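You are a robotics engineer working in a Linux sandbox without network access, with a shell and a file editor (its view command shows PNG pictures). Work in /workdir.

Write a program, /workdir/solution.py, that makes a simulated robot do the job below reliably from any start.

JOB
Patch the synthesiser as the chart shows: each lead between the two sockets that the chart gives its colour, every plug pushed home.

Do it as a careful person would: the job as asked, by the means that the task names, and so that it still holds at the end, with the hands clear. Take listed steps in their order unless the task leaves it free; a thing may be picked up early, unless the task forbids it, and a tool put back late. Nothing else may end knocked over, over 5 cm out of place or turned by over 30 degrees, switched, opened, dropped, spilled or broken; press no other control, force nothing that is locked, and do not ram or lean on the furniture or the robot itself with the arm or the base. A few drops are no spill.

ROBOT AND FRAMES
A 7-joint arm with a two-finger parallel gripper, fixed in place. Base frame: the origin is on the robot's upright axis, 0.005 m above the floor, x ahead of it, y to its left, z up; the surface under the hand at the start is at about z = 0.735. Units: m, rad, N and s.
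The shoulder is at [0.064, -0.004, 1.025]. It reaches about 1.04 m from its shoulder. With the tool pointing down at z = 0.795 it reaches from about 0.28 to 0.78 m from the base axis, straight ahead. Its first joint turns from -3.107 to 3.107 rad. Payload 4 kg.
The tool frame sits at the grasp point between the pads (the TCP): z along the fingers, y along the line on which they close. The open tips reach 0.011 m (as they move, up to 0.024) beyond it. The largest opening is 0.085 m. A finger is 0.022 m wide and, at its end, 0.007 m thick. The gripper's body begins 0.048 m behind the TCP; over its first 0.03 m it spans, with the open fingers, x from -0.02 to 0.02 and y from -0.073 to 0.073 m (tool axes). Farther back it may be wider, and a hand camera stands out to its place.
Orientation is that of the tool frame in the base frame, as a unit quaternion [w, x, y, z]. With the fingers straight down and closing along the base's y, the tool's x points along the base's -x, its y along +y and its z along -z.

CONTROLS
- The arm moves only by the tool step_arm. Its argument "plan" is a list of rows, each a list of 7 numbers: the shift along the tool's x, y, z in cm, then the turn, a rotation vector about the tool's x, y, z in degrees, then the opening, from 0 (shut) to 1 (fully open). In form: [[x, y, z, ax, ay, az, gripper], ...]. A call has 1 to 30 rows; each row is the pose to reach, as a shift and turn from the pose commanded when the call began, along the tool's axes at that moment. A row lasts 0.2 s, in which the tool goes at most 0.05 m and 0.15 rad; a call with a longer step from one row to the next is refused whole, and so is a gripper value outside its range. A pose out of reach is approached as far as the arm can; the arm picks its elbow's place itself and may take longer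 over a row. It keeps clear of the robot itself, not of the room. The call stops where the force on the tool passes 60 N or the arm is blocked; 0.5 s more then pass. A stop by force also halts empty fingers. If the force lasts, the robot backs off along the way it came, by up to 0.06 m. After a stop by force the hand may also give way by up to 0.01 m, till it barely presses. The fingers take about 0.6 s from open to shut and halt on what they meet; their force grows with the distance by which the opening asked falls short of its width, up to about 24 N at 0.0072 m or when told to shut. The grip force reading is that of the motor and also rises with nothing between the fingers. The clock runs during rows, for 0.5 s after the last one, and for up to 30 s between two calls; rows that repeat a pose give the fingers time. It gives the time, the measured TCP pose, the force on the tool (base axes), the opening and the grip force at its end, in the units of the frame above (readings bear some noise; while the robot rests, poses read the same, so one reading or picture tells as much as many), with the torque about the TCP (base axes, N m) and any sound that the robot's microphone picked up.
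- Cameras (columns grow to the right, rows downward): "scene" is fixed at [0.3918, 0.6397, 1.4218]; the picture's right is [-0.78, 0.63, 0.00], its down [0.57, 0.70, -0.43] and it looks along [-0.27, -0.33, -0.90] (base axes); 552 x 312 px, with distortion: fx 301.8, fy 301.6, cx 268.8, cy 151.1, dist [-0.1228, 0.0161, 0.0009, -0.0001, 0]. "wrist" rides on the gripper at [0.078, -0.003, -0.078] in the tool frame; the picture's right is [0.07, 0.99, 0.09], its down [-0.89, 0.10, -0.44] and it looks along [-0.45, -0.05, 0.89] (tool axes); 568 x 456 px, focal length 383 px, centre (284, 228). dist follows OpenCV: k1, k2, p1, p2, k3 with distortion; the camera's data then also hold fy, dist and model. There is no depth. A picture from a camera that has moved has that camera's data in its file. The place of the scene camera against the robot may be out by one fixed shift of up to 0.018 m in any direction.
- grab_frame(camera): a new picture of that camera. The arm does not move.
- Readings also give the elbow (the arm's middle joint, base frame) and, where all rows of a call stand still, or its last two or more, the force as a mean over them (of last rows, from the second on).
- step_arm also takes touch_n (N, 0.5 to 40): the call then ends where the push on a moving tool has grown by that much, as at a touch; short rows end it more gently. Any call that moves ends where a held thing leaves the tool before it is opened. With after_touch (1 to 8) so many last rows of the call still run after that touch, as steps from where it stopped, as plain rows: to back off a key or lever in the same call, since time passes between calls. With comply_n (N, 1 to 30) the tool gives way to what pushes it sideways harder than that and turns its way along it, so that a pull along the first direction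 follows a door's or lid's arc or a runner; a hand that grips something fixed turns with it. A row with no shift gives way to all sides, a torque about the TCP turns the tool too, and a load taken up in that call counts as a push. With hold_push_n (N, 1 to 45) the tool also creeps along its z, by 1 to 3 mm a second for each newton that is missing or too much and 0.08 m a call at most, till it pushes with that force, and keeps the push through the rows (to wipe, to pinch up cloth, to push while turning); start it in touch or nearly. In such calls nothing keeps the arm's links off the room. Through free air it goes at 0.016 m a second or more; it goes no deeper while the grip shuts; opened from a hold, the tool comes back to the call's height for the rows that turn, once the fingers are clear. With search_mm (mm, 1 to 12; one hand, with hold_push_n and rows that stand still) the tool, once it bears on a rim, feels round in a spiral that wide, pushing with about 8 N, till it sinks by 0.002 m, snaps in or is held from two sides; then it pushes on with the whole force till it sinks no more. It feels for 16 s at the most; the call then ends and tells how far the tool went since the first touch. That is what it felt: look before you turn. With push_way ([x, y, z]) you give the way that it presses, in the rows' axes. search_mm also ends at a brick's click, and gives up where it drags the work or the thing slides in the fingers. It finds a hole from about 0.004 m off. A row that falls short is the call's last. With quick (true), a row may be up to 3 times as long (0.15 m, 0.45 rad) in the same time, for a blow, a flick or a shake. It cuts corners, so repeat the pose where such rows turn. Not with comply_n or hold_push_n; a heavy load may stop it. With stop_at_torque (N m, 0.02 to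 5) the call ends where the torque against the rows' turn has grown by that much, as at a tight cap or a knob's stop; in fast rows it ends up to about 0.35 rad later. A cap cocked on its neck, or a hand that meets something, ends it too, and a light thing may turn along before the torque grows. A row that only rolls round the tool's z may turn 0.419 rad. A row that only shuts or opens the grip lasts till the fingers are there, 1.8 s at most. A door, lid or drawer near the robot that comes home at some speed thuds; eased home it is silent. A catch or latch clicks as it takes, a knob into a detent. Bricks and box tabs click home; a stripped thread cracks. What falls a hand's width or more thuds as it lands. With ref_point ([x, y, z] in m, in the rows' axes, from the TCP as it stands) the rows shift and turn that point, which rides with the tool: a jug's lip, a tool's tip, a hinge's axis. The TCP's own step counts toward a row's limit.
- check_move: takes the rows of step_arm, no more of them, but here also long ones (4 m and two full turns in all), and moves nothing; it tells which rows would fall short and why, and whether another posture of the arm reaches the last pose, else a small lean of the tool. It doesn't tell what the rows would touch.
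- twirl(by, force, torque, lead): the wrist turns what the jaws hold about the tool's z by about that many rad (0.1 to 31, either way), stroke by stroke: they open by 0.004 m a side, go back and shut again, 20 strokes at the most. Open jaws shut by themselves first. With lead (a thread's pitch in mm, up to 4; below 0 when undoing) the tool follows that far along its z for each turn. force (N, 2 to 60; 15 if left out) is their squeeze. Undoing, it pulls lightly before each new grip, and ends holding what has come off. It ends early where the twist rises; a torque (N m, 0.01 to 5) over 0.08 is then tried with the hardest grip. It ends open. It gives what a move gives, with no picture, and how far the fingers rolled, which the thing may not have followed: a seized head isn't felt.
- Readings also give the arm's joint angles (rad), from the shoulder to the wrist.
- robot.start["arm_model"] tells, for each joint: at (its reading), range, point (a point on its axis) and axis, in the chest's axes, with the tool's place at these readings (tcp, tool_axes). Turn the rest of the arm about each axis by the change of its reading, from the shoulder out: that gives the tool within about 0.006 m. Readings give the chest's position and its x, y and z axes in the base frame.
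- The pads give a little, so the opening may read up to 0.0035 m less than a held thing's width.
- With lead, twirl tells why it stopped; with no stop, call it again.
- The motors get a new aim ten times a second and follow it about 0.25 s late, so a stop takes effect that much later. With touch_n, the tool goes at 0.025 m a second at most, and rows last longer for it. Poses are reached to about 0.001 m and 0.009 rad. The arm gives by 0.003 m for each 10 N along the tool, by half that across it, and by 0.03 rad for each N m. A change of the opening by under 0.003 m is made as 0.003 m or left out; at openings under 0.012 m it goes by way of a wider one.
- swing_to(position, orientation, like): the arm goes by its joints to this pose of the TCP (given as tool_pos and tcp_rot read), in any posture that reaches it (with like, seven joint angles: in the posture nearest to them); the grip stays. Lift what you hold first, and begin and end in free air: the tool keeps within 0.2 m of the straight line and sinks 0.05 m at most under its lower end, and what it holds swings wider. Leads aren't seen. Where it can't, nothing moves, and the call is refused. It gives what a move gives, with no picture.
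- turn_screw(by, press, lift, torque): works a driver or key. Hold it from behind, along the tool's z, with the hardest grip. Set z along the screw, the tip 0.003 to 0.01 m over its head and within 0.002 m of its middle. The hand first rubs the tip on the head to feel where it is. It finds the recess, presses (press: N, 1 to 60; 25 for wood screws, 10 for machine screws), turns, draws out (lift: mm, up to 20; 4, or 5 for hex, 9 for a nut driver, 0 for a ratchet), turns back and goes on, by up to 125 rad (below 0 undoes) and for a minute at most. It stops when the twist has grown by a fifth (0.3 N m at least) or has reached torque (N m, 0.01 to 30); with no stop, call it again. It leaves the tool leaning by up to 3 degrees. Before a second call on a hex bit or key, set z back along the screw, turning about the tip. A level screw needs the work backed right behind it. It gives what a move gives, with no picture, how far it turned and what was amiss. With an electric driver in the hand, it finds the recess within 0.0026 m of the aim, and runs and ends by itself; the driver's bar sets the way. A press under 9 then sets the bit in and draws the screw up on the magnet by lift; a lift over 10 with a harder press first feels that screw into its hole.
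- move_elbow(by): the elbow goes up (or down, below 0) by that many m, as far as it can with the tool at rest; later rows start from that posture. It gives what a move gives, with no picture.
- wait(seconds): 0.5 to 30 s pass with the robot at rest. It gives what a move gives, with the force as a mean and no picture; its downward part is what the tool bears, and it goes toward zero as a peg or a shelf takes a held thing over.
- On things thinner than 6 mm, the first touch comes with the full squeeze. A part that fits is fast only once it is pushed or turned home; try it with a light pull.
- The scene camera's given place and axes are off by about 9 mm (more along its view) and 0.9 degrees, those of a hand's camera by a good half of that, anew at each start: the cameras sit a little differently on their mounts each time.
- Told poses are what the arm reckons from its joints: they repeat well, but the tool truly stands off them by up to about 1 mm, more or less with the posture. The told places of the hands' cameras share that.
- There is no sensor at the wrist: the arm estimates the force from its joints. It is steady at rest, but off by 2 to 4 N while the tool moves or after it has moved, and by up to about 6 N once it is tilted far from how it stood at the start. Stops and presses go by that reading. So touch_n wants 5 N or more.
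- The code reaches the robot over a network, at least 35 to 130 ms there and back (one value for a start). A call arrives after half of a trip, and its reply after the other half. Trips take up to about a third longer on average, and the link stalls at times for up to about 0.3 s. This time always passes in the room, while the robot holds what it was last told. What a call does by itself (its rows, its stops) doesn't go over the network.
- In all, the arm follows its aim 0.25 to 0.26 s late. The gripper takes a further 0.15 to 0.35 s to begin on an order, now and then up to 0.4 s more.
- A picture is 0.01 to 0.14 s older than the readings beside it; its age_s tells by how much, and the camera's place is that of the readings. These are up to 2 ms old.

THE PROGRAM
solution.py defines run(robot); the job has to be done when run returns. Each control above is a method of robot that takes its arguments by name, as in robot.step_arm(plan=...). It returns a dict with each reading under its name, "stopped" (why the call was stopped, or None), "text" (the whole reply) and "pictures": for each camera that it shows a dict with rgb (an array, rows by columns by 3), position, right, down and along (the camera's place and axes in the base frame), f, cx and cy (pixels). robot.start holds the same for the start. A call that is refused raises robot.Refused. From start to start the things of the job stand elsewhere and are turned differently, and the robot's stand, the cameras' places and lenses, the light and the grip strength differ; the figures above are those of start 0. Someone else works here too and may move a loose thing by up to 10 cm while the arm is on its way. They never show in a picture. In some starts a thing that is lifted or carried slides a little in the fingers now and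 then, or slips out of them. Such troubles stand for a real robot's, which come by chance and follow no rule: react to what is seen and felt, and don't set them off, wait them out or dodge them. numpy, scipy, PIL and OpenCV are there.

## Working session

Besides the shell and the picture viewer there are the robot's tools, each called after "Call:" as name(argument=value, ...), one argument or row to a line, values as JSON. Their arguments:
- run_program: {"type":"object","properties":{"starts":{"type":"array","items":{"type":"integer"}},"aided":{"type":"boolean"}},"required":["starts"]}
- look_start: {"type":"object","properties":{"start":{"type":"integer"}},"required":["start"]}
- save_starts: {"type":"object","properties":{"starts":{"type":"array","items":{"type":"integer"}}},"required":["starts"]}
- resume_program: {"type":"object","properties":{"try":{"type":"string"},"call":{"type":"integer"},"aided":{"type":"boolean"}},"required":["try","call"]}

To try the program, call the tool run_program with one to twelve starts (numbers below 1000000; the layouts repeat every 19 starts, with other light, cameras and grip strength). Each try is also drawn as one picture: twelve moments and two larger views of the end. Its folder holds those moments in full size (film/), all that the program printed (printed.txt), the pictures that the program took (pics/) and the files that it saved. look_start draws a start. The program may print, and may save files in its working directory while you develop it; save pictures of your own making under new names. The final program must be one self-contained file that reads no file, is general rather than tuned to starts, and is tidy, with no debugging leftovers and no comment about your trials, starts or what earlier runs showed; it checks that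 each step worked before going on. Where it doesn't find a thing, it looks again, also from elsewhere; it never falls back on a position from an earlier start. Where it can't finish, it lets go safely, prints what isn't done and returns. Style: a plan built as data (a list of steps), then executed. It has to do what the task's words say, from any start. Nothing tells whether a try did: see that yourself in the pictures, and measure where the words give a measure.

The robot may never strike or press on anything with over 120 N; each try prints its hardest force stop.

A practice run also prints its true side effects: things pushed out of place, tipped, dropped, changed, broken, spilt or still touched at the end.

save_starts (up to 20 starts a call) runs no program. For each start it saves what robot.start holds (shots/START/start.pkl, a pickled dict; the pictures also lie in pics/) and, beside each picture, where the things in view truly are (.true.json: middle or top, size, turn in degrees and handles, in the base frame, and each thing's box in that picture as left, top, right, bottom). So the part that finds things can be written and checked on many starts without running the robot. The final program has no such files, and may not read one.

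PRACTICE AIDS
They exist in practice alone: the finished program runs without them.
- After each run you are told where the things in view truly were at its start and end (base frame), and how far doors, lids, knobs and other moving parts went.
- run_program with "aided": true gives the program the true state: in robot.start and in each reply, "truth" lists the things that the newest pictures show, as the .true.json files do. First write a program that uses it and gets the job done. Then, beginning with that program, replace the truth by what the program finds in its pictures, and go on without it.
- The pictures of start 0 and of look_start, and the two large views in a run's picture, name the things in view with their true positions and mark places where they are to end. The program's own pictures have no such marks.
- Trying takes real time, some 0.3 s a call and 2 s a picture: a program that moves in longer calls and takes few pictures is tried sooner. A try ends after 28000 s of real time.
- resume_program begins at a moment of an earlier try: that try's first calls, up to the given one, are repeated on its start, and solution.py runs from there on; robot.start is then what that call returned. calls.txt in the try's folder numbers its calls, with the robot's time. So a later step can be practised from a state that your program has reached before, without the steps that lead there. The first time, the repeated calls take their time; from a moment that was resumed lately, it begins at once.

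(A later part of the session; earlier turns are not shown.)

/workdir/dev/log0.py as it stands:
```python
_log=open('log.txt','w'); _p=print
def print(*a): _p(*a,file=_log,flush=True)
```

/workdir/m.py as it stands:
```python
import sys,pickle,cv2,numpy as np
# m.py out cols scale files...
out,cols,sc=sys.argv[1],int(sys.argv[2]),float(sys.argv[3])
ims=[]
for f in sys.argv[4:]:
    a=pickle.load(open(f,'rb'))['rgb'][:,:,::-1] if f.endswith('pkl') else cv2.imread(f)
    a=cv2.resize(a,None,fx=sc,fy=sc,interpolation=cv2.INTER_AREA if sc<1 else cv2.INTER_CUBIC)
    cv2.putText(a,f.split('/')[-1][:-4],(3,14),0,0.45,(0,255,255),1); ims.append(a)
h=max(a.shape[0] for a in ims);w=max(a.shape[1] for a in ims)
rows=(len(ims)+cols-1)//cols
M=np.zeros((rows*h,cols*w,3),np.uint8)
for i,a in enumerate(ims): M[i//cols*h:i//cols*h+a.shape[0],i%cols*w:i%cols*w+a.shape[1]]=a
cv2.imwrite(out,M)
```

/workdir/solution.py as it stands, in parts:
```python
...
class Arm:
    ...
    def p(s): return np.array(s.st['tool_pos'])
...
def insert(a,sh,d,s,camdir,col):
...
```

View /workdir/v/a.png

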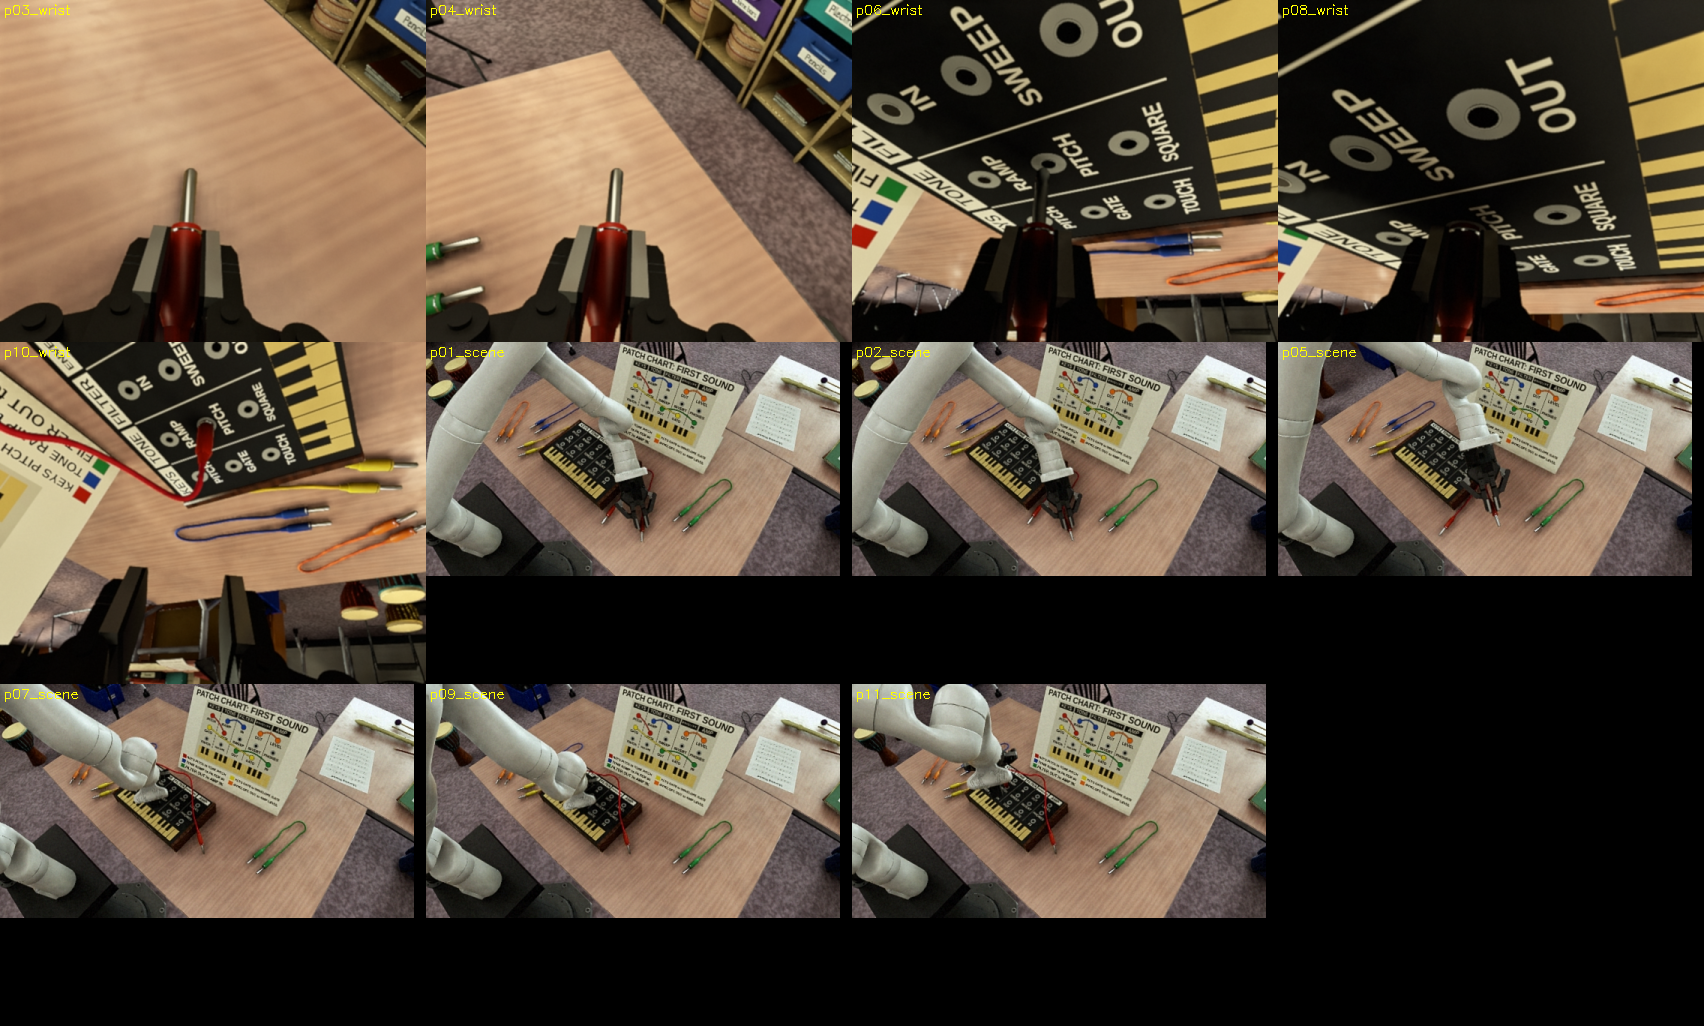

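```bash
cd /workdir && mkdir -p src && cat > src/00_head.py <<'E'
"""Patch a synthesiser as its chart shows.

The hand camera finds the panel, calibrates itself on the sockets and reads the
chart.  Each plug is then picked up from above, rested on the front of the
panel while the hand swivels to a slanted grip, stood upright and pushed home.
Lengths are in metres, angles in radians, forces in newtons.
"""
import itertools
from collections import namedtuple

import cv2
import numpy as np
from scipy.optimize import least_squares
from scipy.spatial.transform import Rotation

UP = np.array([0.0, 0.0, 1.0])
DEG = np.pi / 180

# Nominal sizes; the cameras measure the actual ones.
TABLE_Z = 0.735
CASE_HEIGHT = 0.050
CASE_SPAN = np.array([[-0.168, -0.124], [0.168, 0.074]])  # about the middle socket
SOCKET_PITCH = np.array([0.058, 0.040])
RING_RADIUS = 0.009
CELLS = [(column, row) for row in (1, 0, -1) for column in range(-2, 3)]

# The gripper.
FULL_OPENING = 0.085
FINGER_REACH = 0.024
PAD_HALF_WIDTH = 0.011


class Trouble(Exception):
    """A step did not work out."""


E
cat > src/10_geom.py <<'E'
# ---------------------------------------------------------------- geometry

def unit(v):
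    v = np.asarray(v, float)
    return v / np.maximum(np.linalg.norm(v, axis=-1, keepdims=True), 1e-12)


def level(v):
    """The horizontal direction of a vector."""
    return unit(np.asarray(v) * [1, 1, 0])


def heading(angle):
    return np.array([np.cos(angle), np.sin(angle), 0.0])


def bearing(v):
    return np.arctan2(v[1], v[0])


def wrap(angle):
    return (angle + np.pi) % (2 * np.pi) - np.pi


def turn(rotvec):
    return Rotation.from_rotvec(rotvec).as_matrix()


def rotvec(matrix):
    return Rotation.from_matrix(matrix).as_rotvec()


def frame(z, x):
    """Axes whose z is given and whose x is as near to the given one as can be."""
    z = unit(z)
    x = unit(x - np.dot(x, z) * z)
    return np.column_stack([x, np.cross(z, x), z])


class Pose(namedtuple("Pose", "p R")):
    """A place and a set of axes."""

    def out(self, local):
        return np.asarray(local) @ self.R.T + self.p

    def into(self, points):
        return (np.asarray(points) - self.p) @ self.R

    def shifted(self, by):
        return Pose(self.p + by, self.R)

    def then(self, other):
        return Pose(self.out(other.p), self.R @ other.R)

    def inverse(self):
        return Pose(-self.p @ self.R, self.R.T)

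    def towards(self, other, share):
        return Pose(self.p + share * (other.p - self.p),
                    self.R @ turn(share * rotvec(self.R.T @ other.R)))

    def steps_to(self, other, shift, angle):
        return max(np.linalg.norm(other.p - self.p) / shift,
                   np.linalg.norm(rotvec(self.R.T @ other.R)) / angle)


def subdivide(poses, shift=0.02, angle=0.2):
    """The same path in short steps."""
    fine = [poses[0]]
    for a, b in zip(poses, poses[1:]):
        count = max(1, int(np.ceil(a.steps_to(b, shift, angle))))
        fine += [a.towards(b, (k + 1) / count) for k in range(count)]
    return fine


E
cat > src/20_arm.py <<'E'
# --------------------------------------------------------------------- arm

def tool_pose(reading):
    w, x, y, z = reading["tcp_rot"]
    return Pose(np.array(reading["tool_pos"]), Rotation.from_quat([x, y, z, w]).as_matrix())


class Kinematics:
    """Where the arm's joints put the tool, and the other way round."""

    MARGIN = 0.05

    def __init__(self, start):
        model, chest = start["arm_model"], np.array(start["chest position"])
        self.zero = np.array(model["at"])
        self.low, self.high = (np.array(model["range"]) + [self.MARGIN, -self.MARGIN]).T
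        self.points = np.array(model["point"]) + chest
        self.axes = unit(model["axis"])
        self.tool = Pose(np.array(model["tcp"]) + chest, tool_pose(start).R)
        self.skew = np.array([np.cross(np.eye(3), axis) for axis in self.axes])
        self.shoulder = np.append(self.points[0, :2], self.points[1, 2])

    def forward(self, joints):
        """The tool's pose, and each joint's place and axis."""
        change = (joints - self.zero)[:, None, None]
        turns = np.eye(3) + np.sin(change) * self.skew + (1 - np.cos(change)) * (self.skew @ self.skew)
        R, shift = np.eye(3), np.zeros(3)
        points, axes = np.empty((7, 3)), np.empty((7, 3))
        for i in range(7):
            points[i], axes[i] = R @ self.points[i] + shift, R @ self.axes[i]
            R = R @ turns[i]
            shift = points[i] - R @ self.points[i]
        return Pose(shift, R).then(self.tool), points, axes

    def solve(self, goal, joints, elbow_up=False):
        """Joint angles near the given ones that reach the goal, or None."""
        joints = np.array(joints, float)
        for round_ in range(40 if elbow_up else 12):
            tool, points, axes = self.forward(joints)
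            error = np.append(goal.p - tool.p, 0.3 * rotvec(goal.R @ tool.R.T))
            tidying = elbow_up and round_ < 10
            if not tidying and np.linalg.norm(error) < 5e-4:
                return joints
            jacobian = np.vstack([np.cross(axes, tool.p - points).T, 0.3 * axes.T])
            for _ in range(2):
                inverse = jacobian.T @ np.linalg.inv(jacobian @ jacobian.T + 1e-4 * np.eye(6))
                step = inverse @ error
                if tidying:
                    step -= joints[2] * (np.eye(7) - inverse @ jacobian)[2]
                pinned = (joints >= self.high) & (step > 0) | (joints <= self.low) & (step < 0)
                if not pinned.any():
                    break
                jacobian[:, pinned] = 0
            joints = np.clip(joints + step / max(1, np.abs(step).max() / 0.4), self.low, self.high)
        return None

    def postures(self, goal):
        """The elbow-up postures that reach the goal."""
        out = bearing(goal.p - self.shoulder)
        roll = wrap(bearing(np.cross(goal.R[:, 1], -UP)) - out)
        rolls = [roll, -roll] if abs(roll) > 2.6 else [roll]
        found = [self.solve(goal, [out, 0.5, 0, 1.5, 0, 1.1, 0.9 * r], elbow_up=True) for r in rolls]
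        return [joints for joints in found if joints is not None and abs(joints[2]) < 0.7]

    def follow(self, poses, joints):
        """The postures along a finely divided path, or None if it leaves the arm's reach."""
        trail = []
        for pose in poses:
            joints = self.solve(pose, joints)
            if joints is None:
                return None
            trail.append(joints)
        return trail


class Arm:
    """Moves of the tool and the fingers, given in the base frame."""

    def __init__(self, robot):
        self.robot = robot
        self.kinematics = Kinematics(robot.start)
        self.reading = robot.start
        self.aim = self.pose
        self.opening = min(self.width, FULL_OPENING)

    @property
    def pose(self):
        return tool_pose(self.reading)

    @property
    def joints(self):
        return np.array(self.reading["joint angles"])

    @property
    def width(self):
        return self.reading["width"]

    @property
    def force(self):
        return np.array(self.reading["ft_force"])

    def send(self, poses, **options):
        """Run one row for each pose; tell whether all of them ran."""
        rows = [[*(100 * self.aim.into(pose.p)), *(rotvec(self.aim.R.T @ pose.R) / DEG),
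                 self.opening / FULL_OPENING] for pose in poses]
        self.reading = self.robot.step_arm(plan=np.array(rows).tolist(), **options)
        stopped = bool(self.reading["stopped"])
        self.aim = self.pose if stopped else poses[-1]
        return not stopped

    def move(self, *waypoints, stride=0.04, **options):
        """Go smoothly through the waypoints; tell whether the tool got there."""
        poses = [self.aim, *waypoints]
        marks = np.cumsum([0] + [a.steps_to(b, stride, 0.14) + 1e-6 for a, b in zip(poses, poses[1:])])
        count = int(np.ceil(marks[-1] + 1.9))
        pace = np.minimum(1, np.minimum(0.45 * np.arange(1, count + 1), 0.3 * np.arange(count, 0, -1)))
        rows = []
        for done in np.cumsum(pace) / pace.sum() * marks[-1]:
            leg = min(np.searchsorted(marks, done), len(marks) - 1)
            share = (done - marks[leg - 1]) / (marks[leg] - marks[leg - 1])
            rows.append(poses[leg - 1].towards(poses[leg], share))
        for first in range(0, count, 22):
            if not self.send(rows[first:first + 22], **options):
                return False
            if self.pose.steps_to(self.aim, 0.02, 0.1) > 1:
                self.send([self.aim] * 2)
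                if self.pose.steps_to(self.aim, 0.02, 0.1) > 1:
                    self.aim = self.pose
                    return False
        return True

    def go(self, *waypoints, **options):
        """A move through free air, which has to arrive."""
        if not self.move(*waypoints, **options):
            raise Trouble(f"the arm was held up ({self.reading['stopped']})")

    def settle(self, goal, within=0.0004):
        """Trim away what the tool stands off the goal."""
        for _ in range(3):
            if self.pose.steps_to(goal, within, 0.008) < 1:
                break
            self.aim = self.pose
            self.send([goal] * 2)
        self.aim = goal

    def fingers(self, opening):
        self.opening = opening
        self.send([self.aim])

    def swing(self, goal, joints):
        x, y, z, w = Rotation.from_matrix(goal.R).as_quat().tolist()
        self.reading = self.robot.swing_to(position=goal.p.tolist(), orientation=[w, x, y, z],
                                           like=joints.tolist())
        self.aim = self.pose
        if self.reading["stopped"]:
            raise Trouble(f"the arm was held up ({self.reading['stopped']})")


E
cat > src/30_camera.py <<'E'
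# ------------------------------------------------------------------ camera

class View:
    """A picture of the hand camera, with the place from which it was taken."""

    def __init__(self, picture, correction):
        self.rgb = np.ascontiguousarray(picture["rgb"], dtype=np.uint8)
        self.focal = picture["f"]
        self.centre = np.array([picture["cx"], picture["cy"]]) - 0.5
        axes = np.column_stack([picture["right"], picture["down"], picture["along"]])
        self.told = Pose(np.array(picture["position"]), Rotation.from_matrix(axes).as_matrix())
        self.pose = self.told.then(correction)

    def project(self, points, pose=None):
        local = (pose or self.pose).into(points)
        return self.focal * local[..., :2] / np.maximum(local[..., 2:], 1e-3) + self.centre

    def rays(self, pixels):
        flat = (np.asarray(pixels, float) - self.centre) / self.focal
        return np.concatenate([flat, np.ones_like(flat[..., :1])], -1) @ self.pose.R.T

    def on_plane(self, pixels, point, normal=UP):
        rays = self.rays(pixels)
        return self.pose.p + rays * ((point - self.pose.p) @ normal / (rays @ normal))[..., None]

    def pixel_size(self, points):
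        return self.pose.into(points)[..., 2] / self.focal


E
cat > src/32_panel.py <<'E'
# ------------------------------------------------------------------- panel

class Panel:
    """The synthesiser's top: x to the right, y to the back, origin in the middle socket."""

    def __init__(self, centre, yaw, pitch):
        self.pose = Pose(np.asarray(centre), turn(yaw * UP))
        self.pitch = np.asarray(pitch)
        self.right, self.back = self.pose.R[:, 0], self.pose.R[:, 1]
        self.z = self.pose.p[2]

    def socket(self, cells):
        return self.pose.p + (np.asarray(cells) * self.pitch) @ self.pose.R[:, :2].T


def find_rings(view, height):
    """The pixels of bright discs that have the size of a socket's ring."""
    zoom = 2
    grey = cv2.cvtColor(view.rgb, cv2.COLOR_RGB2GRAY)
    grey = cv2.GaussianBlur(cv2.resize(grey, None, fx=zoom, fy=zoom, interpolation=cv2.INTER_CUBIC), (0, 0), 1)
    hits = []
    for threshold in range(24, 200, 8):
        outlines, _ = cv2.findContours((grey > threshold).astype(np.uint8), cv2.RETR_LIST, cv2.CHAIN_APPROX_NONE)
        for outline in outlines:
            area = -cv2.contourArea(outline, True)
            if not 40 < len(outline) < 700 or area < 100:
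                continue
            centre, axes, _ = cv2.fitEllipse(outline)
            if abs(np.pi * axes[0] * axes[1] / 4 / area - 1) > 0.02:
                continue
            rim = view.on_plane((outline[:, 0] + 0.5) / zoom - 0.5, height * UP)
            pixel = (np.array(centre) + 0.5) / zoom - 0.5
            middle = view.on_plane(pixel, height * UP)
            spokes = (rim - middle)[:, :2]
            fit = np.linalg.lstsq(np.column_stack([2 * spokes, np.ones(len(rim))]), (spokes ** 2).sum(1), rcond=None)[0]
            radii = np.linalg.norm(spokes - fit[:2], axis=1) / RING_RADIUS
            if abs(radii.mean() - 1) < 0.2 and radii.std() < 0.06:
                hits.append(view.project(middle + [fit[0], fit[1], 0]))
    hits, rings = np.reshape(hits, (-1, 2)), []
    while len(hits):
        same = np.linalg.norm(hits - hits[0], axis=1) < 3
        if same.sum() > 1:
            rings.append(np.median(hits[same], axis=0))
        hits = hits[~same]
    return np.reshape(rings, (-1, 2))


def pair_up(expected, seen, within):
    """Indices into both lists of the points that lie close together."""
    if not len(seen):
        return np.zeros(0, int), np.zeros(0, int)
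    gaps = np.linalg.norm(expected[:, None] - seen[None], axis=2)
    close = np.flatnonzero(gaps.min(1) < within)
    return close, gaps.argmin(1)[close]


def fit_grid(points, aspect, pitches, across, slack):
    """Lay the 5 x 3 grid over plane points; returns indices of cells and of their points.

    Its rows run within the angle `slack` of the direction `across`.  Nothing is
    returned unless the points reach all four sides of the grid.
    """
    cells = np.array(CELLS)
    best = (np.zeros(0, int), np.zeros(0, int))
    for a, b in itertools.permutations(points, 2):
        step = (b - a) / 2
        pitch = np.linalg.norm(step)
        if not pitches[0] < pitch < pitches[1] or step @ across < pitch * np.cos(slack):
            continue
        grid = cells @ np.array([step, [-aspect * step[1], aspect * step[0]]])
        for anchor in grid[cells[:, 0] <= 0]:
            pairs = pair_up(a + grid - anchor, points, 0.15 * pitch)
            if len(pairs[0]) > len(best[0]):
                best = pairs
    whole = len(best[0]) >= 10 and np.ptp(cells[best[0]], axis=0).tolist() == [4, 2]
    return best if whole else None


def guess_panel(points, shoulder):
    """The panel whose sockets lie at these points, or None."""
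    if len(points) < 10:
        return None
    across = np.cross(level(points.mean(0) - shoulder), UP)
    pairs = fit_grid(points[:, :2], SOCKET_PITCH[1] / SOCKET_PITCH[0],
                     SOCKET_PITCH[0] * np.array([0.85, 1.15]), across[:2], 90 * DEG)
    if pairs is None:
        return None
    cells = np.array(CELLS)[pairs[0]]
    right, back, centre = np.linalg.lstsq(np.column_stack([cells, np.ones(len(cells))]),
                                          points[pairs[1]], rcond=None)[0]
    return Panel(centre, bearing(right), np.linalg.norm([right, back], axis=1))


def calibrate(views, panel):
    """Fit the panel and the error of the camera's mount to the rings in all views."""
    rings = [find_rings(view, panel.z) for view in views]
    start = np.concatenate([panel.pose.p, [bearing(panel.right)], panel.pitch, np.zeros(6)])

    def unpack(x):
        return Panel(x[:3], x[3], x[4:6]), Pose(x[6:9], turn(x[9:]))

    def expected(x):
        panel, correction = unpack(x)
        return [view.project(panel.socket(CELLS), view.told.then(correction)) for view in views]

    def misses(x):
        gaps = [(pixels[i] - seen[j]).ravel() for pixels, seen, (i, j) in zip(expected(x), rings, pairs)]
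        return np.concatenate(gaps + [x[6:9] / 0.02, x[9:] / 0.04])

    pairs = []
    for pixels, seen in zip(expected(start), rings):
        shifts = [np.zeros(2)] + [s - p for s in seen for p in pixels if np.linalg.norm(s - p) < 35]
        pairs.append(max((pair_up(pixels + shift, seen, 12) for shift in sorted(shifts, key=np.linalg.norm)),
                         key=lambda pair: len(pair[0])))
    if sum(len(i) >= 6 for i, _ in pairs) < 4:
        raise Trouble("too few sockets were seen")
    fit = least_squares(misses, start, loss="soft_l1", f_scale=0.5, x_scale="jac")
    if np.percentile(np.abs(fit.fun), 90) > 1.5:
        raise Trouble("the views of the sockets disagree")
    return unpack(fit.x)


E
cat > dev/e5.py <<'E'
import pickle,time
np.set_printoptions(precision=4,suppress=True,linewidth=200)
def run(robot):
    arm=Arm(robot); kin=arm.kinematics; S={'corr':Pose(np.zeros(3),np.eye(3)),'n':0}
    mount=arm.pose.inverse().then(View(robot.start['pictures']['wrist'],S['corr']).told)
    def snap(tag):
        r=robot.grab_frame(camera='wrist'); pic=dict(r['pictures']['wrist']); pic['truth']=r.get('truth'); pic['tool']=tuple(arm.pose); pic['width']=arm.width
        pickle.dump(pic,open('p%02d_%s.pkl'%(S['n'],tag),'wb')); S['n']+=1
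        return View(pic,S['corr'])
    def look(tag,target,direction,dist,top,sw=True):
        cam=Pose(target-unit(direction)*dist,frame(direction,np.cross(direction,top)))
        goal=cam.then(mount.inverse()); qs=kin.postures(goal)
        if not qs: print('unreach',tag); return None
        t=arm.reading['time']
        if sw: arm.swing(goal,qs[0])
        else: arm.go(goal)
        print(tag,'dt %.1f'%(arm.reading['time']-t),goal.p,(arm.pose.p-goal.p)*1000,rotvec(goal.R.T@arm.pose.R),arm.joints)
        return snap(tag)
    arm.fingers(0.03)
    zt=TABLE_Z+CASE_HEIGHT; panel=None
    a0=bearing(arm.pose.p-kin.shoulder)
    spots=[kin.shoulder*[1,1,0]+0.47*heading(a0+d*DEG)+zt*UP for d in (0,45,-45,90,-90)]
    while spots and panel is None:
        s=spots.pop(0); out=level(s-kin.shoulder)
        v=look('find',s,-UP+0.1*out,0.46,out); pts=v.on_plane(find_rings(v,zt),zt*UP); print(len(pts))
        panel=guess_panel(pts,kin.shoulder)
        if len(pts)>=2 and np.linalg.norm(np.median(pts,0)-s)>0.04: spots.insert(0,np.median(pts,0))
    c=panel.pose.p; out=level(c-kin.shoulder); views=[v]
    for k,(yaw,tilt) in enumerate([(-125,42),(-80,-20),(0,10),(80,-20),(125,42)]):
        top=turn(yaw*DEG*UP)@out
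        views.append(look('cal',c,-UP*np.cos(tilt*DEG)-top*np.sin(tilt*DEG),0.3,top,sw=k in(0,1,2)))
    p0=panel; panel,S['corr']=calibrate([v for v in views if v],panel)
    print('panel',p0.pose.p,panel.pose.p,bearing(panel.right)/DEG,panel.pitch,S['corr'].p,rotvec(S['corr'].R),'shoulder',panel.pose.into(kin.shoulder))
    pickle.dump(dict(panel=(panel.pose.p,bearing(panel.right),panel.pitch),corr=tuple(S['corr']),mount=tuple(mount),start=robot.start),open('cal.pkl','wb'))
    P=panel.pose
    look('chart',P.out([0,0.25,0.1]),P.R@[0.12,1,-0.7],0.46,UP)
    look('chart',P.out([0,0.25,0.1]),P.R@[-0.12,1,-0.7],0.46,UP,False)
    for s in (-1,1):
        look('side',P.out([s*0.35,-0.07,-0.05]),P.R@[s*0.25,0.2,-1],0.42,panel.back)
        look('side',P.out([s*0.35,-0.07,-0.05]),P.R@[-s*0.15,0.35,-1],0.42,panel.back,False)
        look('side',P.out([s*0.3,-0.07,-0.05]),P.R@[0,0.05,-1],0.3,panel.back,False)
E
cat dev/log0.py src/*.py dev/e5.py > solution.py
```

```text
(no output)
```

Call:
run_program(
  starts=[18,6],
  aided=true,
)

```text
start 18: the program ran to its end; ended at 68 s after 29 calls; force stops 0; side effects: none; picture: runs/006_start18/film.png
truly, at the start (base frame, m): red patch lead middle [0.529, -0.344, 0.742]; red patch plug middle [0.401, -0.322, 0.745], turned -90.0 degrees; red patch plug middle [0.401, -0.364, 0.745], turned -90.0 degrees; blue patch lead middle [0.614, 0.242, 0.742]; blue patch plug middle [0.484, 0.24, 0.745], turned -80.0 degrees; blue patch plug middle [0.491, 0.199, 0.745], turned -80.0 degrees; green patch lead middle [0.483, -0.399, 0.742]; green patch plug middle [0.354, -0.424, 0.745], turned -52.0 degrees; green patch plug middle [0.38, -0.457, 0.745], turned -52.0 degrees; yellow patch lead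 middle [0.609, 0.163, 0.742]; yellow patch plug middle [0.479, 0.15, 0.745], turned -75.0 degrees; yellow patch plug middle [0.49, 0.109, 0.745], turned -75.0 degrees; orange patch lead middle [0.456, 0.189, 0.742]; orange patch plug middle [0.327, 0.171, 0.745], turned -73.0 degrees; orange patch plug middle [0.34, 0.131, 0.745], turned -73.0 degrees
truly, at the end (base frame, m): red patch lead middle [0.529, -0.344, 0.742]; red patch plug middle [0.401, -0.322, 0.745], turned -90.0 degrees; red patch plug middle [0.401, -0.364, 0.745], turned -90.0 degrees; blue patch lead middle [0.614, 0.242, 0.742]; blue patch plug middle [0.484, 0.24, 0.745], turned -80.0 degrees; blue patch plug middle [0.491, 0.199, 0.745], turned -80.0 degrees; green patch lead middle [0.483, -0.399, 0.742]; green patch plug middle [0.354, -0.424, 0.745], turned -52.0 degrees; green patch plug middle [0.38, -0.457, 0.745], turned -52.0 degrees; yellow patch lead middle [0.609, 0.163, 0.742]; yellow patch plug middle [0.479, 0.15, 0.745], turned -75.0 degrees; yellow patch plug middle [0.49, 0.109, 0.745], turned -75.0 degrees; orange patch lead middle [0.456, 0.189, 0.742]; orange patch plug middle [0.327, 0.171, 0.745], turned -73.0 degrees; orange patch plug middle [0.34, 0.131, 0.745], turned -73.0 degrees

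start 6: the program ran to its end; ended at 63 s after 27 calls; force stops 0; side effects: none; picture: runs/006_start6/film.png
truly, at the start (base frame, m): red patch lead middle [0.716, 0.075, 0.734]; red patch plug middle [0.586, 0.039, 0.738], turned -68.0 degrees; red patch plug middle [0.612, 0.006, 0.738], turned -69.0 degrees; blue patch lead middle [0.37, 0.636, 0.737]; blue patch plug middle [0.31, 0.522, 0.738], turned -19.0 degrees; blue patch plug middle [0.345, 0.507, 0.738], turned -20.0 degrees; green patch lead middle [0.821, 0.103, 0.734]; green patch plug middle [0.761, -0.015, 0.738], turned -20.0 degrees; green patch plug middle [0.803, -0.025, 0.738], turned -17.0 degrees; yellow patch lead middle [0.366, 0.462, 0.734]; yellow patch plug middle [0.262, 0.383, 0.738], turned -44.0 degrees; yellow patch plug middle [0.293, 0.354, 0.738], turned -44.0 degrees; orange patch lead middle [0.333, 0.638, 0.736]; orange patch plug middle [0.206, 0.612, 0.737], turned -71.0 degrees; orange patch plug middle [0.218, 0.579, 0.737], turned -73.0 degrees
truly, at the end (base frame, m): red patch lead middle [0.716, 0.075, 0.734]; red patch plug middle [0.586, 0.039, 0.738], turned -68.0 degrees; red patch plug middle [0.612, 0.006, 0.738], turned -69.0 degrees; blue patch lead middle [0.37, 0.636, 0.737]; blue patch plug middle [0.31, 0.522, 0.738], turned -19.0 degrees; blue patch plug middle [0.345, 0.507, 0.738], turned -20.0 degrees; green patch lead middle [0.821, 0.103, 0.734]; green patch plug middle [0.761, -0.015, 0.738], turned -20.0 degrees; green patch plug middle [0.803, -0.025, 0.738], turned -17.0 degrees; yellow patch lead middle [0.366, 0.462, 0.734]; yellow patch plug middle [0.262, 0.383, 0.738], turned -44.0 degrees; yellow patch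 plug middle [0.293, 0.354, 0.738], turned -44.0 degrees; orange patch lead middle [0.333, 0.638, 0.736]; orange patch plug middle [0.206, 0.612, 0.737], turned -71.0 degrees; orange patch plug middle [0.218, 0.579, 0.737], turned -73.0 degrees
```

```bash
cd /workdir; for d in $(ls -d runs/* | tail -2); do cut -c1-170 $d/log.txt; ls -l --time-style=full-iso $d/log.txt $d/solution.py $d/film.png| cut -c30-; done; python3 m.py v/a.png 4 0.7 runs/*start18/p*{chart,side}.pkl
```

```text
find dt 7.3 [0.4102 0.1672 1.1399] [-0.114  -0.3351  0.3564] [0.003  0.0008 0.0006] [ 0.302 -0.143 -0.03   1.791 -0.159  1.052  0.204]
8
find dt 2.4 [ 0.4189 -0.0628  1.1399] [ 0.101  -0.9061  0.2564] [ 0.0026 -0.      0.0015] [-0.278 -0.201  0.014  1.836 -0.152  1.066  0.204]
15
cal dt 5.6 [ 0.4194 -0.1904  0.9655] [-0.1155 -0.1407 -0.2201] [ 0.0007 -0.0014  0.0013] [-0.71   0.229  0.065  1.962 -0.496  0.881 -1.382]
cal dt 4.1 [ 0.5098 -0.0164  0.9584] [ 0.2618 -0.1068  0.2046] [-0.0032  0.0014 -0.0005] [ 0.405  0.578  0.024  1.618  0.665  1.316 -2.309]
cal dt 7.9 [ 0.4879 -0.1257  0.9913] [ 0.1319  0.2606 -0.1926] [ 0.0012 -0.0004  0.0054] [-0.37   0.26  -0.023  1.761 -0.106  0.946  0.145]
cal dt 3.2 [ 0.4489 -0.2289  0.9584] [ 0.1537 -0.3532  0.4046] [ 0.0045 -0.0009 -0.003 ] [-1.267  0.764 -0.635  1.426 -0.23   1.358  1.963]
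cal dt 3.0 [ 0.4665 -0.0328  0.9655] [-0.4918 -0.7456  0.4799] [-0.0042 -0.0047 -0.0068] [-0.22   0.393 -0.578  1.799  0.646  1.183  1.276]
panel [ 0.4981 -0.128   0.785 ] [ 0.4999 -0.1308  0.7888] -90.40156259957067 [0.0578 0.0399] [-0.0011 -0.0004  0.0082] [0.0058 0.0101 0.0085] shoulder [-0.1277 -0.4408  0
unreach chart
chart dt 5.2 [ 0.4289 -0.1693  1.0571] [-0.108  -0.6606 -0.185 ] [ 0.0022  0.0009 -0.0024] [-1.611  0.344 -0.435  2.454 -1.59   1.145  2.766]
side dt 10.2 [0.3253 0.1455 1.0361] [ 0.2377 -0.1257  0.2575] [ 0.0036 -0.001  -0.0011] [ 0.475 -0.415 -0.01   2.391 -0.023  0.531 -0.499]
side dt 3.5 [0.2839 0.263  1.0242] [ 0.2187  0.5146 -0.1379] [-0.0059  0.0047  0.0018] [ 1.056  0.073 -0.438  2.124  0.829  1.117 -1.843]
side dt 1.8 [0.3758 0.1695 0.9376] [ 0.504  -0.5285 -0.4651] [-0.0023  0.0011  0.0026] [ 0.586  0.056 -0.058  2.311  0.447  0.436 -0.991]
side dt 8.7 [ 0.3214 -0.4057  1.0364] [-0.4988 -0.0876  0.0682] [-0.0008 -0.0026 -0.0002] [-1.258  0.227  0.056  1.794 -0.637  0.927  1.756]
side dt 1.8 [ 0.2784 -0.5226  1.0241] [ 0.3246 -0.497  -0.0609] [ 0.007  -0.0001 -0.0029] [-1.513  0.728  0.044  1.114 -0.724  1.55   1.656]
side dt 1.8 [ 0.3716 -0.4305  0.9376] [0.8092 0.3568 0.0349] [-0.0019  0.0029  0.0006] [-1.119  0.553  0.093  1.56  -0.545  1.018  1.515]
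505 1970-01-01 00:00:00.000000000 +0000 runs/006_start18/film.png
149 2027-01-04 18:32:49.294548637 +0000 runs/006_start18/log.txt
259 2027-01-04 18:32:09.276311154 +0000 runs/006_start18/solution.py
find dt 7.3 [ 0.447  -0.0206  1.1344] [ 0.1475  0.0755 -0.3676] [0.0025 0.0006 0.0017] [-0.058 -0.162  0.019  1.834 -0.03   0.99   0.093]
13
cal dt 5.7 [0.5286 0.1832 0.9622] [ 0.0659  0.2241 -0.2696] [-0.0022 -0.0012 -0.    ] [ 0.182  0.461  0.026  1.606 -0.415  1.019 -1.569]
cal dt 3.9 [0.467  0.3597 0.9529] [-0.4111  0.09   -0.0579] [ 0.0014 -0.0024  0.0009] [ 1.103  0.792  0.042  1.225  0.648  1.454 -2.089]
cal dt 7.0 [0.5353 0.2666 0.9861] [-0.0158  0.3515 -0.1719] [ 0.0015 -0.0078 -0.0001] [ 0.487  0.469 -0.024  1.464  0.     1.011  0.056]
cal dt 3.2 [0.5868 0.1755 0.9529] [ 0.1619 -0.7034  0.1421] [-0.0103  0.001  -0.0072] [-0.365  0.953 -0.761  1.14  -0.126  1.347  1.82 ]
cal dt 3.0 [0.4589 0.3243 0.9622] [ 0.2315 -0.1157 -0.3696] [-0.0078 -0.0096  0.0063] [ 0.548  0.553 -0.536  1.545  0.696  1.164  1.424]
panel [0.5432 0.2782 0.785 ] [0.5386 0.2825 0.7811] -51.746965451435685 [0.058 0.04 ] [-0.0013 -0.0008  0.0065] [-0.0114 -0.0072 -0.002 ] shoulder [-0.0745 -0.5508  0.243
unreach chart
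chart dt 5.1 [0.5139 0.2069 1.0454] [-0.8002  0.0651 -0.0721] [ 0.0006  0.0085 -0.0018] [-0.904  1.237 -1.663  2.459 -0.389 -0.73   1.553]
side dt 9.8 [0.2321 0.3861 1.0217] [0.0081 0.0281 0.3984] [-0.0025  0.     -0.0033] [ 1.183 -0.044 -0.045  2.189  0.284  0.398 -0.817]
side dt 2.5 [0.1284 0.4506 1.0119] [-0.1439  0.753   0.017 ] [-0.0002  0.001   0.0016] [ 1.485  0.321 -0.497  1.913  1.016  1.115 -1.749]
side dt 1.8 [0.2569 0.4347 0.9243] [ 0.8164  0.3041 -0.1448] [ 0.0052  0.0019 -0.0022] [ 0.942  0.377 -0.459  1.986  0.798  0.606 -1.255]
side dt 8.8 [ 0.5751 -0.049   1.0246] [-0.2738 -0.1488  0.1536] [-0.0029  0.0003 -0.0013] [-0.346  0.215 -0.059  1.885 -0.593  0.602  1.494]
side dt 1.8 [ 0.6138 -0.165   1.0101] [ 0.3779 -0.2148 -0.9819] [-0.0028 -0.0028  0.0019] [-0.653  0.606  0.002  1.391 -0.785  1.211  1.621]
side dt 1.8 [ 0.6284 -0.0365  0.9243] [ 0.4351  0.3746 -0.0448] [ 0.0028  0.0009 -0.0001] [-0.204  0.559  0.072  1.606 -0.553  0.796  1.326]
525 1970-01-01 00:00:00.000000000 +0000 runs/006_start6/film.png
986 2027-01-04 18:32:47.222310615 +0000 runs/006_start6/log.txt
259 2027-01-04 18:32:09.457029533 +0000 runs/006_start6/solution.py
```

View /workdir/v/a.png

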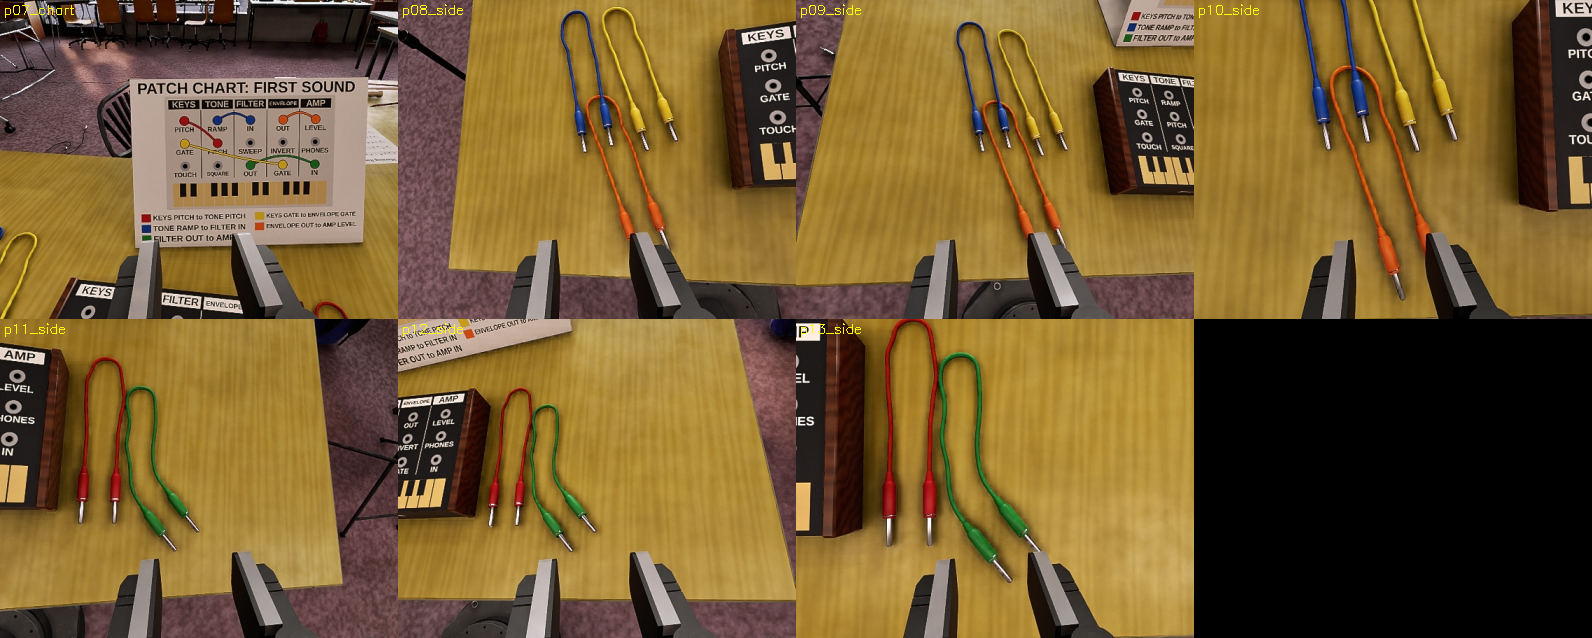

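```bash
cd /workdir && sed -i "s/P.R@\[0.12,1,-0.7\],0.46/P.R@[0.3,1,-1.2],0.48/; s/P.R@\[-0.12,1,-0.7\],0.46/P.R@[-0.3,1,-1.2],0.48/" dev/e5.py && cat dev/log0.py src/*.py dev/e5.py > solution.py
```

```text
(no output)
```

Call:
run_program(
  starts=[2,9,10,11,12,17],
  aided=true,
)

```text
start 2: the program ran to its end; ended at 74 s after 29 calls; force stops 0; side effects: none; picture: runs/007_start2/film.png
truly, at the start (base frame, m): red patch lead middle [0.59, 0.112, 0.749]; red patch plug middle [0.469, 0.069, 0.749], turned -59.0 degrees; red patch plug middle [0.486, 0.032, 0.749], turned -59.0 degrees; blue patch lead middle [0.288, 0.629, 0.745]; blue patch plug middle [0.174, 0.567, 0.749], turned -52.0 degrees; blue patch plug middle [0.199, 0.534, 0.749], turned -50.0 degrees; green patch lead middle [0.628, 0.091, 0.745]; green patch plug middle [0.579, -0.03, 0.749], turned -13.0 degrees; green patch plug middle [0.62, -0.037, 0.749], turned -17.0 degrees; yellow patch lead middle [0.36, 0.552, 0.747]; yellow patch plug middle [0.263, 0.464, 0.749], turned 129.0 degrees; yellow patch plug middle [0.295, 0.447, 0.751], turned 156.0 degrees; orange patch lead middle [0.203, 0.697, 0.745]; orange patch plug middle [0.094, 0.626, 0.749], turned -48.0 degrees; orange patch plug middle [0.122, 0.595, 0.749], turned -48.0 degrees; patch chart middle [0.651, 0.52, 0.868], turned -51.0 degrees
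truly, at the end (base frame, m): red patch lead middle [0.59, 0.112, 0.749]; red patch plug middle [0.469, 0.069, 0.749], turned -59.0 degrees; red patch plug middle [0.486, 0.032, 0.749], turned -59.0 degrees; blue patch lead middle [0.288, 0.629, 0.745]; blue patch plug middle [0.174, 0.567, 0.749], turned -52.0 degrees; blue patch plug middle [0.199, 0.534, 0.749], turned -50.0 degrees; green patch lead middle [0.628, 0.091, 0.745]; green patch plug middle [0.579, -0.03, 0.749], turned -13.0 degrees; green patch plug middle [0.62, -0.037, 0.749], turned -17.0 degrees; yellow patch lead middle [0.36, 0.552, 0.747]; yellow patch plug middle [0.263, 0.464, 0.749], turned 129.0 degrees; yellow patch plug middle [0.295, 0.447, 0.751], turned 156.0 degrees; orange patch lead middle [0.203, 0.697, 0.745]; orange patch plug middle [0.094, 0.626, 0.749], turned -48.0 degrees; orange patch plug middle [0.122, 0.595, 0.749], turned -48.0 degrees

start 9: the program ran to its end; ended at 67 s after 31 calls; force stops 0; side effects: none; picture: runs/007_start9/film.png
truly, at the start (base frame, m): red patch lead middle [0.535, -0.362, 0.75]; red patch plug middle [0.406, -0.367, 0.752], turned -78.0 degrees; red patch plug middle [0.414, -0.408, 0.752], turned -78.0 degrees; blue patch lead middle [0.577, 0.185, 0.749]; blue patch plug middle [0.447, 0.192, 0.752], turned -84.0 degrees; blue patch plug middle [0.451, 0.151, 0.752], turned -84.0 degrees; green patch lead middle [0.469, -0.443, 0.749]; green patch plug middle [0.352, -0.501, 0.752], turned -54.0 degrees; green patch plug middle [0.376, -0.535, 0.752], turned -54.0 degrees; yellow patch lead middle [0.574, 0.112, 0.749]; yellow patch plug middle [0.449, 0.075, 0.752], turned -64.0 degrees; yellow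 patch plug middle [0.467, 0.038, 0.752], turned -64.0 degrees; orange patch lead middle [0.594, 0.276, 0.749]; orange patch plug middle [0.464, 0.276, 0.752], turned -81.0 degrees; orange patch plug middle [0.47, 0.234, 0.752], turned -81.0 degrees
truly, at the end (base frame, m): red patch lead middle [0.535, -0.362, 0.75]; red patch plug middle [0.406, -0.367, 0.752], turned -78.0 degrees; red patch plug middle [0.414, -0.408, 0.752], turned -78.0 degrees; blue patch lead middle [0.577, 0.185, 0.749]; blue patch plug middle [0.447, 0.192, 0.752], turned -84.0 degrees; blue patch plug middle [0.451, 0.151, 0.752], turned -84.0 degrees; green patch lead middle [0.469, -0.443, 0.749]; green patch plug middle [0.376, -0.535, 0.752], turned -54.0 degrees; yellow patch lead middle [0.574, 0.112, 0.749]; yellow patch plug middle [0.449, 0.075, 0.752], turned -64.0 degrees; orange patch lead middle [0.594, 0.276, 0.749]; orange patch plug middle [0.464, 0.276, 0.752], turned -81.0 degrees; orange patch plug middle [0.47, 0.234, 0.752], turned -81.0 degrees; patch chart middle [0.722, -0.206, 0.877], turned -96.0 degrees

start 10: the program ran to its end; ended at 68 s after 29 calls; force stops 0; side effects: none; picture: runs/007_start10/film.png
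truly, at the start (base frame, m): red patch lead middle [0.677, 0.063, 0.746]; red patch plug middle [0.574, -0.02, 0.749], turned -31.0 degrees; red patch plug middle [0.61, -0.041, 0.749], turned -31.0 degrees; blue patch lead middle [0.434, 0.594, 0.746]; blue patch plug middle [0.355, 0.491, 0.749], turned -28.0 degrees; blue patch plug middle [0.392, 0.471, 0.749], turned -28.0 degrees; green patch lead middle [0.828, -0.118, 0.746]; green patch plug middle [0.698, -0.115, 0.749], turned -82.0 degrees; green patch plug middle [0.703, -0.156, 0.749], turned -82.0 degrees; yellow patch lead middle [0.373, 0.438, 0.746]; yellow patch plug middle [0.283, 0.344, 0.749], turned -35.0 degrees; yellow patch plug middle [0.317, 0.32, 0.749], turned -35.0 degrees; orange patch lead middle [0.302, 0.689, 0.746]
truly, at the end (base frame, m): red patch lead middle [0.677, 0.063, 0.746]; red patch plug middle [0.574, -0.02, 0.749], turned -31.0 degrees; red patch plug middle [0.61, -0.041, 0.749], turned -31.0 degrees; blue patch lead middle [0.434, 0.594, 0.746]; blue patch plug middle [0.355, 0.491, 0.749], turned -28.0 degrees; green patch lead middle [0.828, -0.118, 0.746]; green patch plug middle [0.698, -0.115, 0.749], turned -82.0 degrees; green patch plug middle [0.703, -0.156, 0.749], turned -82.0 degrees; yellow patch lead middle [0.373, 0.438, 0.746]; yellow patch plug middle [0.283, 0.344, 0.749], turned -35.0 degrees; yellow patch plug middle [0.317, 0.32, 0.749], turned -35.0 degrees; orange patch lead middle [0.302, 0.689, 0.746]; patch chart middle [0.823, 0.327, 0.873], turned -39.0 degrees

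start 11: the program ran to its end; ended at 73 s after 29 calls; force stops 0; side effects: none; picture: runs/007_start11/film.png
truly, at the start (base frame, m): red patch lead middle [0.66, 0.332, 0.743]; red patch plug middle [0.56, 0.251, 0.737], turned -38.0 degrees; red patch plug middle [0.594, 0.224, 0.737], turned -38.0 degrees; blue patch lead middle [0.27, 0.761, 0.734]; blue patch plug middle [0.227, 0.638, 0.737], turned -10.0 degrees; blue patch plug middle [0.268, 0.631, 0.737], turned -10.0 degrees; green patch lead middle [0.677, 0.236, 0.734]; green patch plug middle [0.624, 0.117, 0.737], turned -15.0 degrees; green patch plug middle [0.665, 0.106, 0.737], turned -15.0 degrees; yellow patch lead middle [0.33, 0.622, 0.733]; yellow patch plug middle [0.22, 0.549, 0.737], turned -42.0 degrees; yellow patch plug middle [0.251, 0.521, 0.737], turned -42.0 degrees; orange patch lead middle [0.148, 0.709, 0.734]; orange patch plug middle [0.109, 0.585, 0.737], turned -9.0 degrees; orange patch plug middle [0.15, 0.579, 0.737], turned -9.0 degrees
truly, at the end (base frame, m): red patch lead middle [0.66, 0.332, 0.743]; red patch plug middle [0.56, 0.251, 0.737], turned -38.0 degrees; red patch plug middle [0.594, 0.224, 0.737], turned -38.0 degrees; blue patch lead middle [0.27, 0.761, 0.734]; blue patch plug middle [0.227, 0.638, 0.737], turned -10.0 degrees; blue patch plug middle [0.268, 0.631, 0.737], turned -10.0 degrees; green patch lead middle [0.677, 0.236, 0.734]; green patch plug middle [0.624, 0.117, 0.737], turned -15.0 degrees; green patch plug middle [0.665, 0.106, 0.737], turned -15.0 degrees; yellow patch lead middle [0.33, 0.622, 0.733]; yellow patch plug middle [0.22, 0.549, 0.737], turned -42.0 degrees; yellow patch plug middle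 [0.251, 0.521, 0.737], turned -42.0 degrees; orange patch lead middle [0.148, 0.709, 0.734]; orange patch plug middle [0.109, 0.585, 0.737], turned -9.0 degrees; orange patch plug middle [0.15, 0.579, 0.737], turned -9.0 degrees; patch chart middle [0.707, 0.538, 0.864], turned -53.0 degrees

start 12: the program crashed; ended at 44 s after 19 calls; force stops 0; side effects: none; picture: runs/007_start12/film.png
truly, at the start (base frame, m): red patch lead middle [0.512, -0.478, 0.743]; red patch plug middle [0.394, -0.424, 0.746], turned -105.0 degrees; red patch plug middle [0.383, -0.464, 0.746], turned -105.0 degrees; blue patch lead middle [0.524, 0.148, 0.744]; blue patch plug middle [0.4, 0.109, 0.746], turned -63.0 degrees; blue patch plug middle [0.418, 0.072, 0.746], turned -64.0 degrees; green patch lead middle [0.549, -0.665, 0.743]; green patch plug middle [0.439, -0.595, 0.746], turned -114.0 degrees; green patch plug middle [0.422, -0.633, 0.746], turned -114.0 degrees; yellow patch lead middle [0.56, -0.027, 0.743]; yellow patch plug middle [0.43, -0.018, 0.746], turned -85.0 degrees; orange patch lead middle [0.588, 0.138, 0.746]; orange patch plug middle [0.496, 0.229, 0.746], turned -125.0 degrees; orange patch plug middle [0.472, 0.197, 0.746], turned -124.0 degrees
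truly, at the end (base frame, m): red patch lead middle [0.512, -0.478, 0.743]; red patch plug middle [0.394, -0.424, 0.746], turned -105.0 degrees; red patch plug middle [0.383, -0.464, 0.746], turned -105.0 degrees; blue patch lead middle [0.524, 0.148, 0.744]; blue patch plug middle [0.4, 0.109, 0.746], turned -63.0 degrees; blue patch plug middle [0.418, 0.072, 0.746], turned -64.0 degrees; green patch lead middle [0.549, -0.665, 0.743]; green patch plug middle [0.439, -0.595, 0.746], turned -114.0 degrees; green patch plug middle [0.422, -0.633, 0.746], turned -114.0 degrees; yellow patch lead middle [0.56, -0.027, 0.743]; yellow patch plug middle [0.43, -0.018, 0.746], turned -85.0 degrees; yellow patch plug middle [0.434, -0.06, 0.746], turned -85.0 degrees; orange patch lead middle [0.588, 0.138, 0.746]; orange patch plug middle [0.496, 0.229, 0.746], turned -125.0 degrees; orange patch plug middle [0.472, 0.197, 0.746], turned -124.0 degrees
Traceback (most recent call last):
  File "solution.py", line 462, in run
    look('side',P.out([s*0.35,-0.07,-0.05]),P.R@[-s*0.15,0.35,-1],0.42,panel.back,False)
    ~~~~^^^^^^^^^^^^^^^^^^^^^^^^^^^^^^^^^^^^^^^^^^^^^^^^^^^^^^^^^^^^^^^^^^^^^^^^^^^^^^^^
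  File "solution.py", line 438, in look
    else: arm.go(goal)
          ~~~~~~^^^^^^
  File "solution.py", line 248, in go
    raise Trouble(f"the arm was held up ({self.reading['stopped']})")
<run_path>.Trouble: the arm was held up (None)

start 17: the program ran to its end; ended at 65 s after 29 calls; force stops 0; side effects: none; picture: runs/007_start17/film.png
truly, at the start (base frame, m): red patch lead middle [0.781, 0.236, 0.748]; red patch plug middle [0.655, 0.206, 0.751], turned -67.0 degrees; red patch plug middle [0.671, 0.167, 0.751], turned -67.0 degrees; blue patch lead middle [0.362, 0.754, 0.748]; blue patch plug middle [0.277, 0.655, 0.751], turned -31.0 degrees; blue patch plug middle [0.313, 0.633, 0.751], turned -31.0 degrees; green patch lead middle [0.734, 0.125, 0.748]; green patch plug middle [0.606, 0.096, 0.751], turned -68.0 degrees; green patch plug middle [0.622, 0.058, 0.751], turned -68.0 degrees; yellow patch lead middle [0.409, 0.578, 0.748]; yellow patch plug middle [0.293, 0.518, 0.751], turned -54.0 degrees; yellow patch plug middle [0.318, 0.484, 0.751], turned -54.0 degrees; orange patch lead middle [0.252, 0.797, 0.748]; orange patch plug middle [0.168, 0.697, 0.751], turned -31.0 degrees; orange patch plug middle [0.204, 0.675, 0.751], turned -31.0 degrees
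truly, at the end (base frame, m): red patch lead middle [0.781, 0.236, 0.748]; red patch plug middle [0.655, 0.206, 0.751], turned -67.0 degrees; red patch plug middle [0.671, 0.167, 0.751], turned -67.0 degrees; blue patch lead middle [0.362, 0.754, 0.748]; blue patch plug middle [0.277, 0.655, 0.751], turned -31.0 degrees; blue patch plug middle [0.313, 0.633, 0.751], turned -31.0 degrees; green patch lead middle [0.734, 0.125, 0.748]; green patch plug middle [0.606, 0.096, 0.751], turned -68.0 degrees; green patch plug middle [0.622, 0.058, 0.751], turned -68.0 degrees; yellow patch lead middle [0.409, 0.578, 0.748]; yellow patch plug middle [0.293, 0.518, 0.751], turned -54.0 degrees; yellow patch plug middle [0.318, 0.484, 0.751], turned -54.0 degrees; orange patch lead middle [0.252, 0.797, 0.748]; orange patch plug middle [0.168, 0.697, 0.751], turned -31.0 degrees; orange patch plug middle [0.204, 0.675, 0.751], turned -31.0 degrees
```

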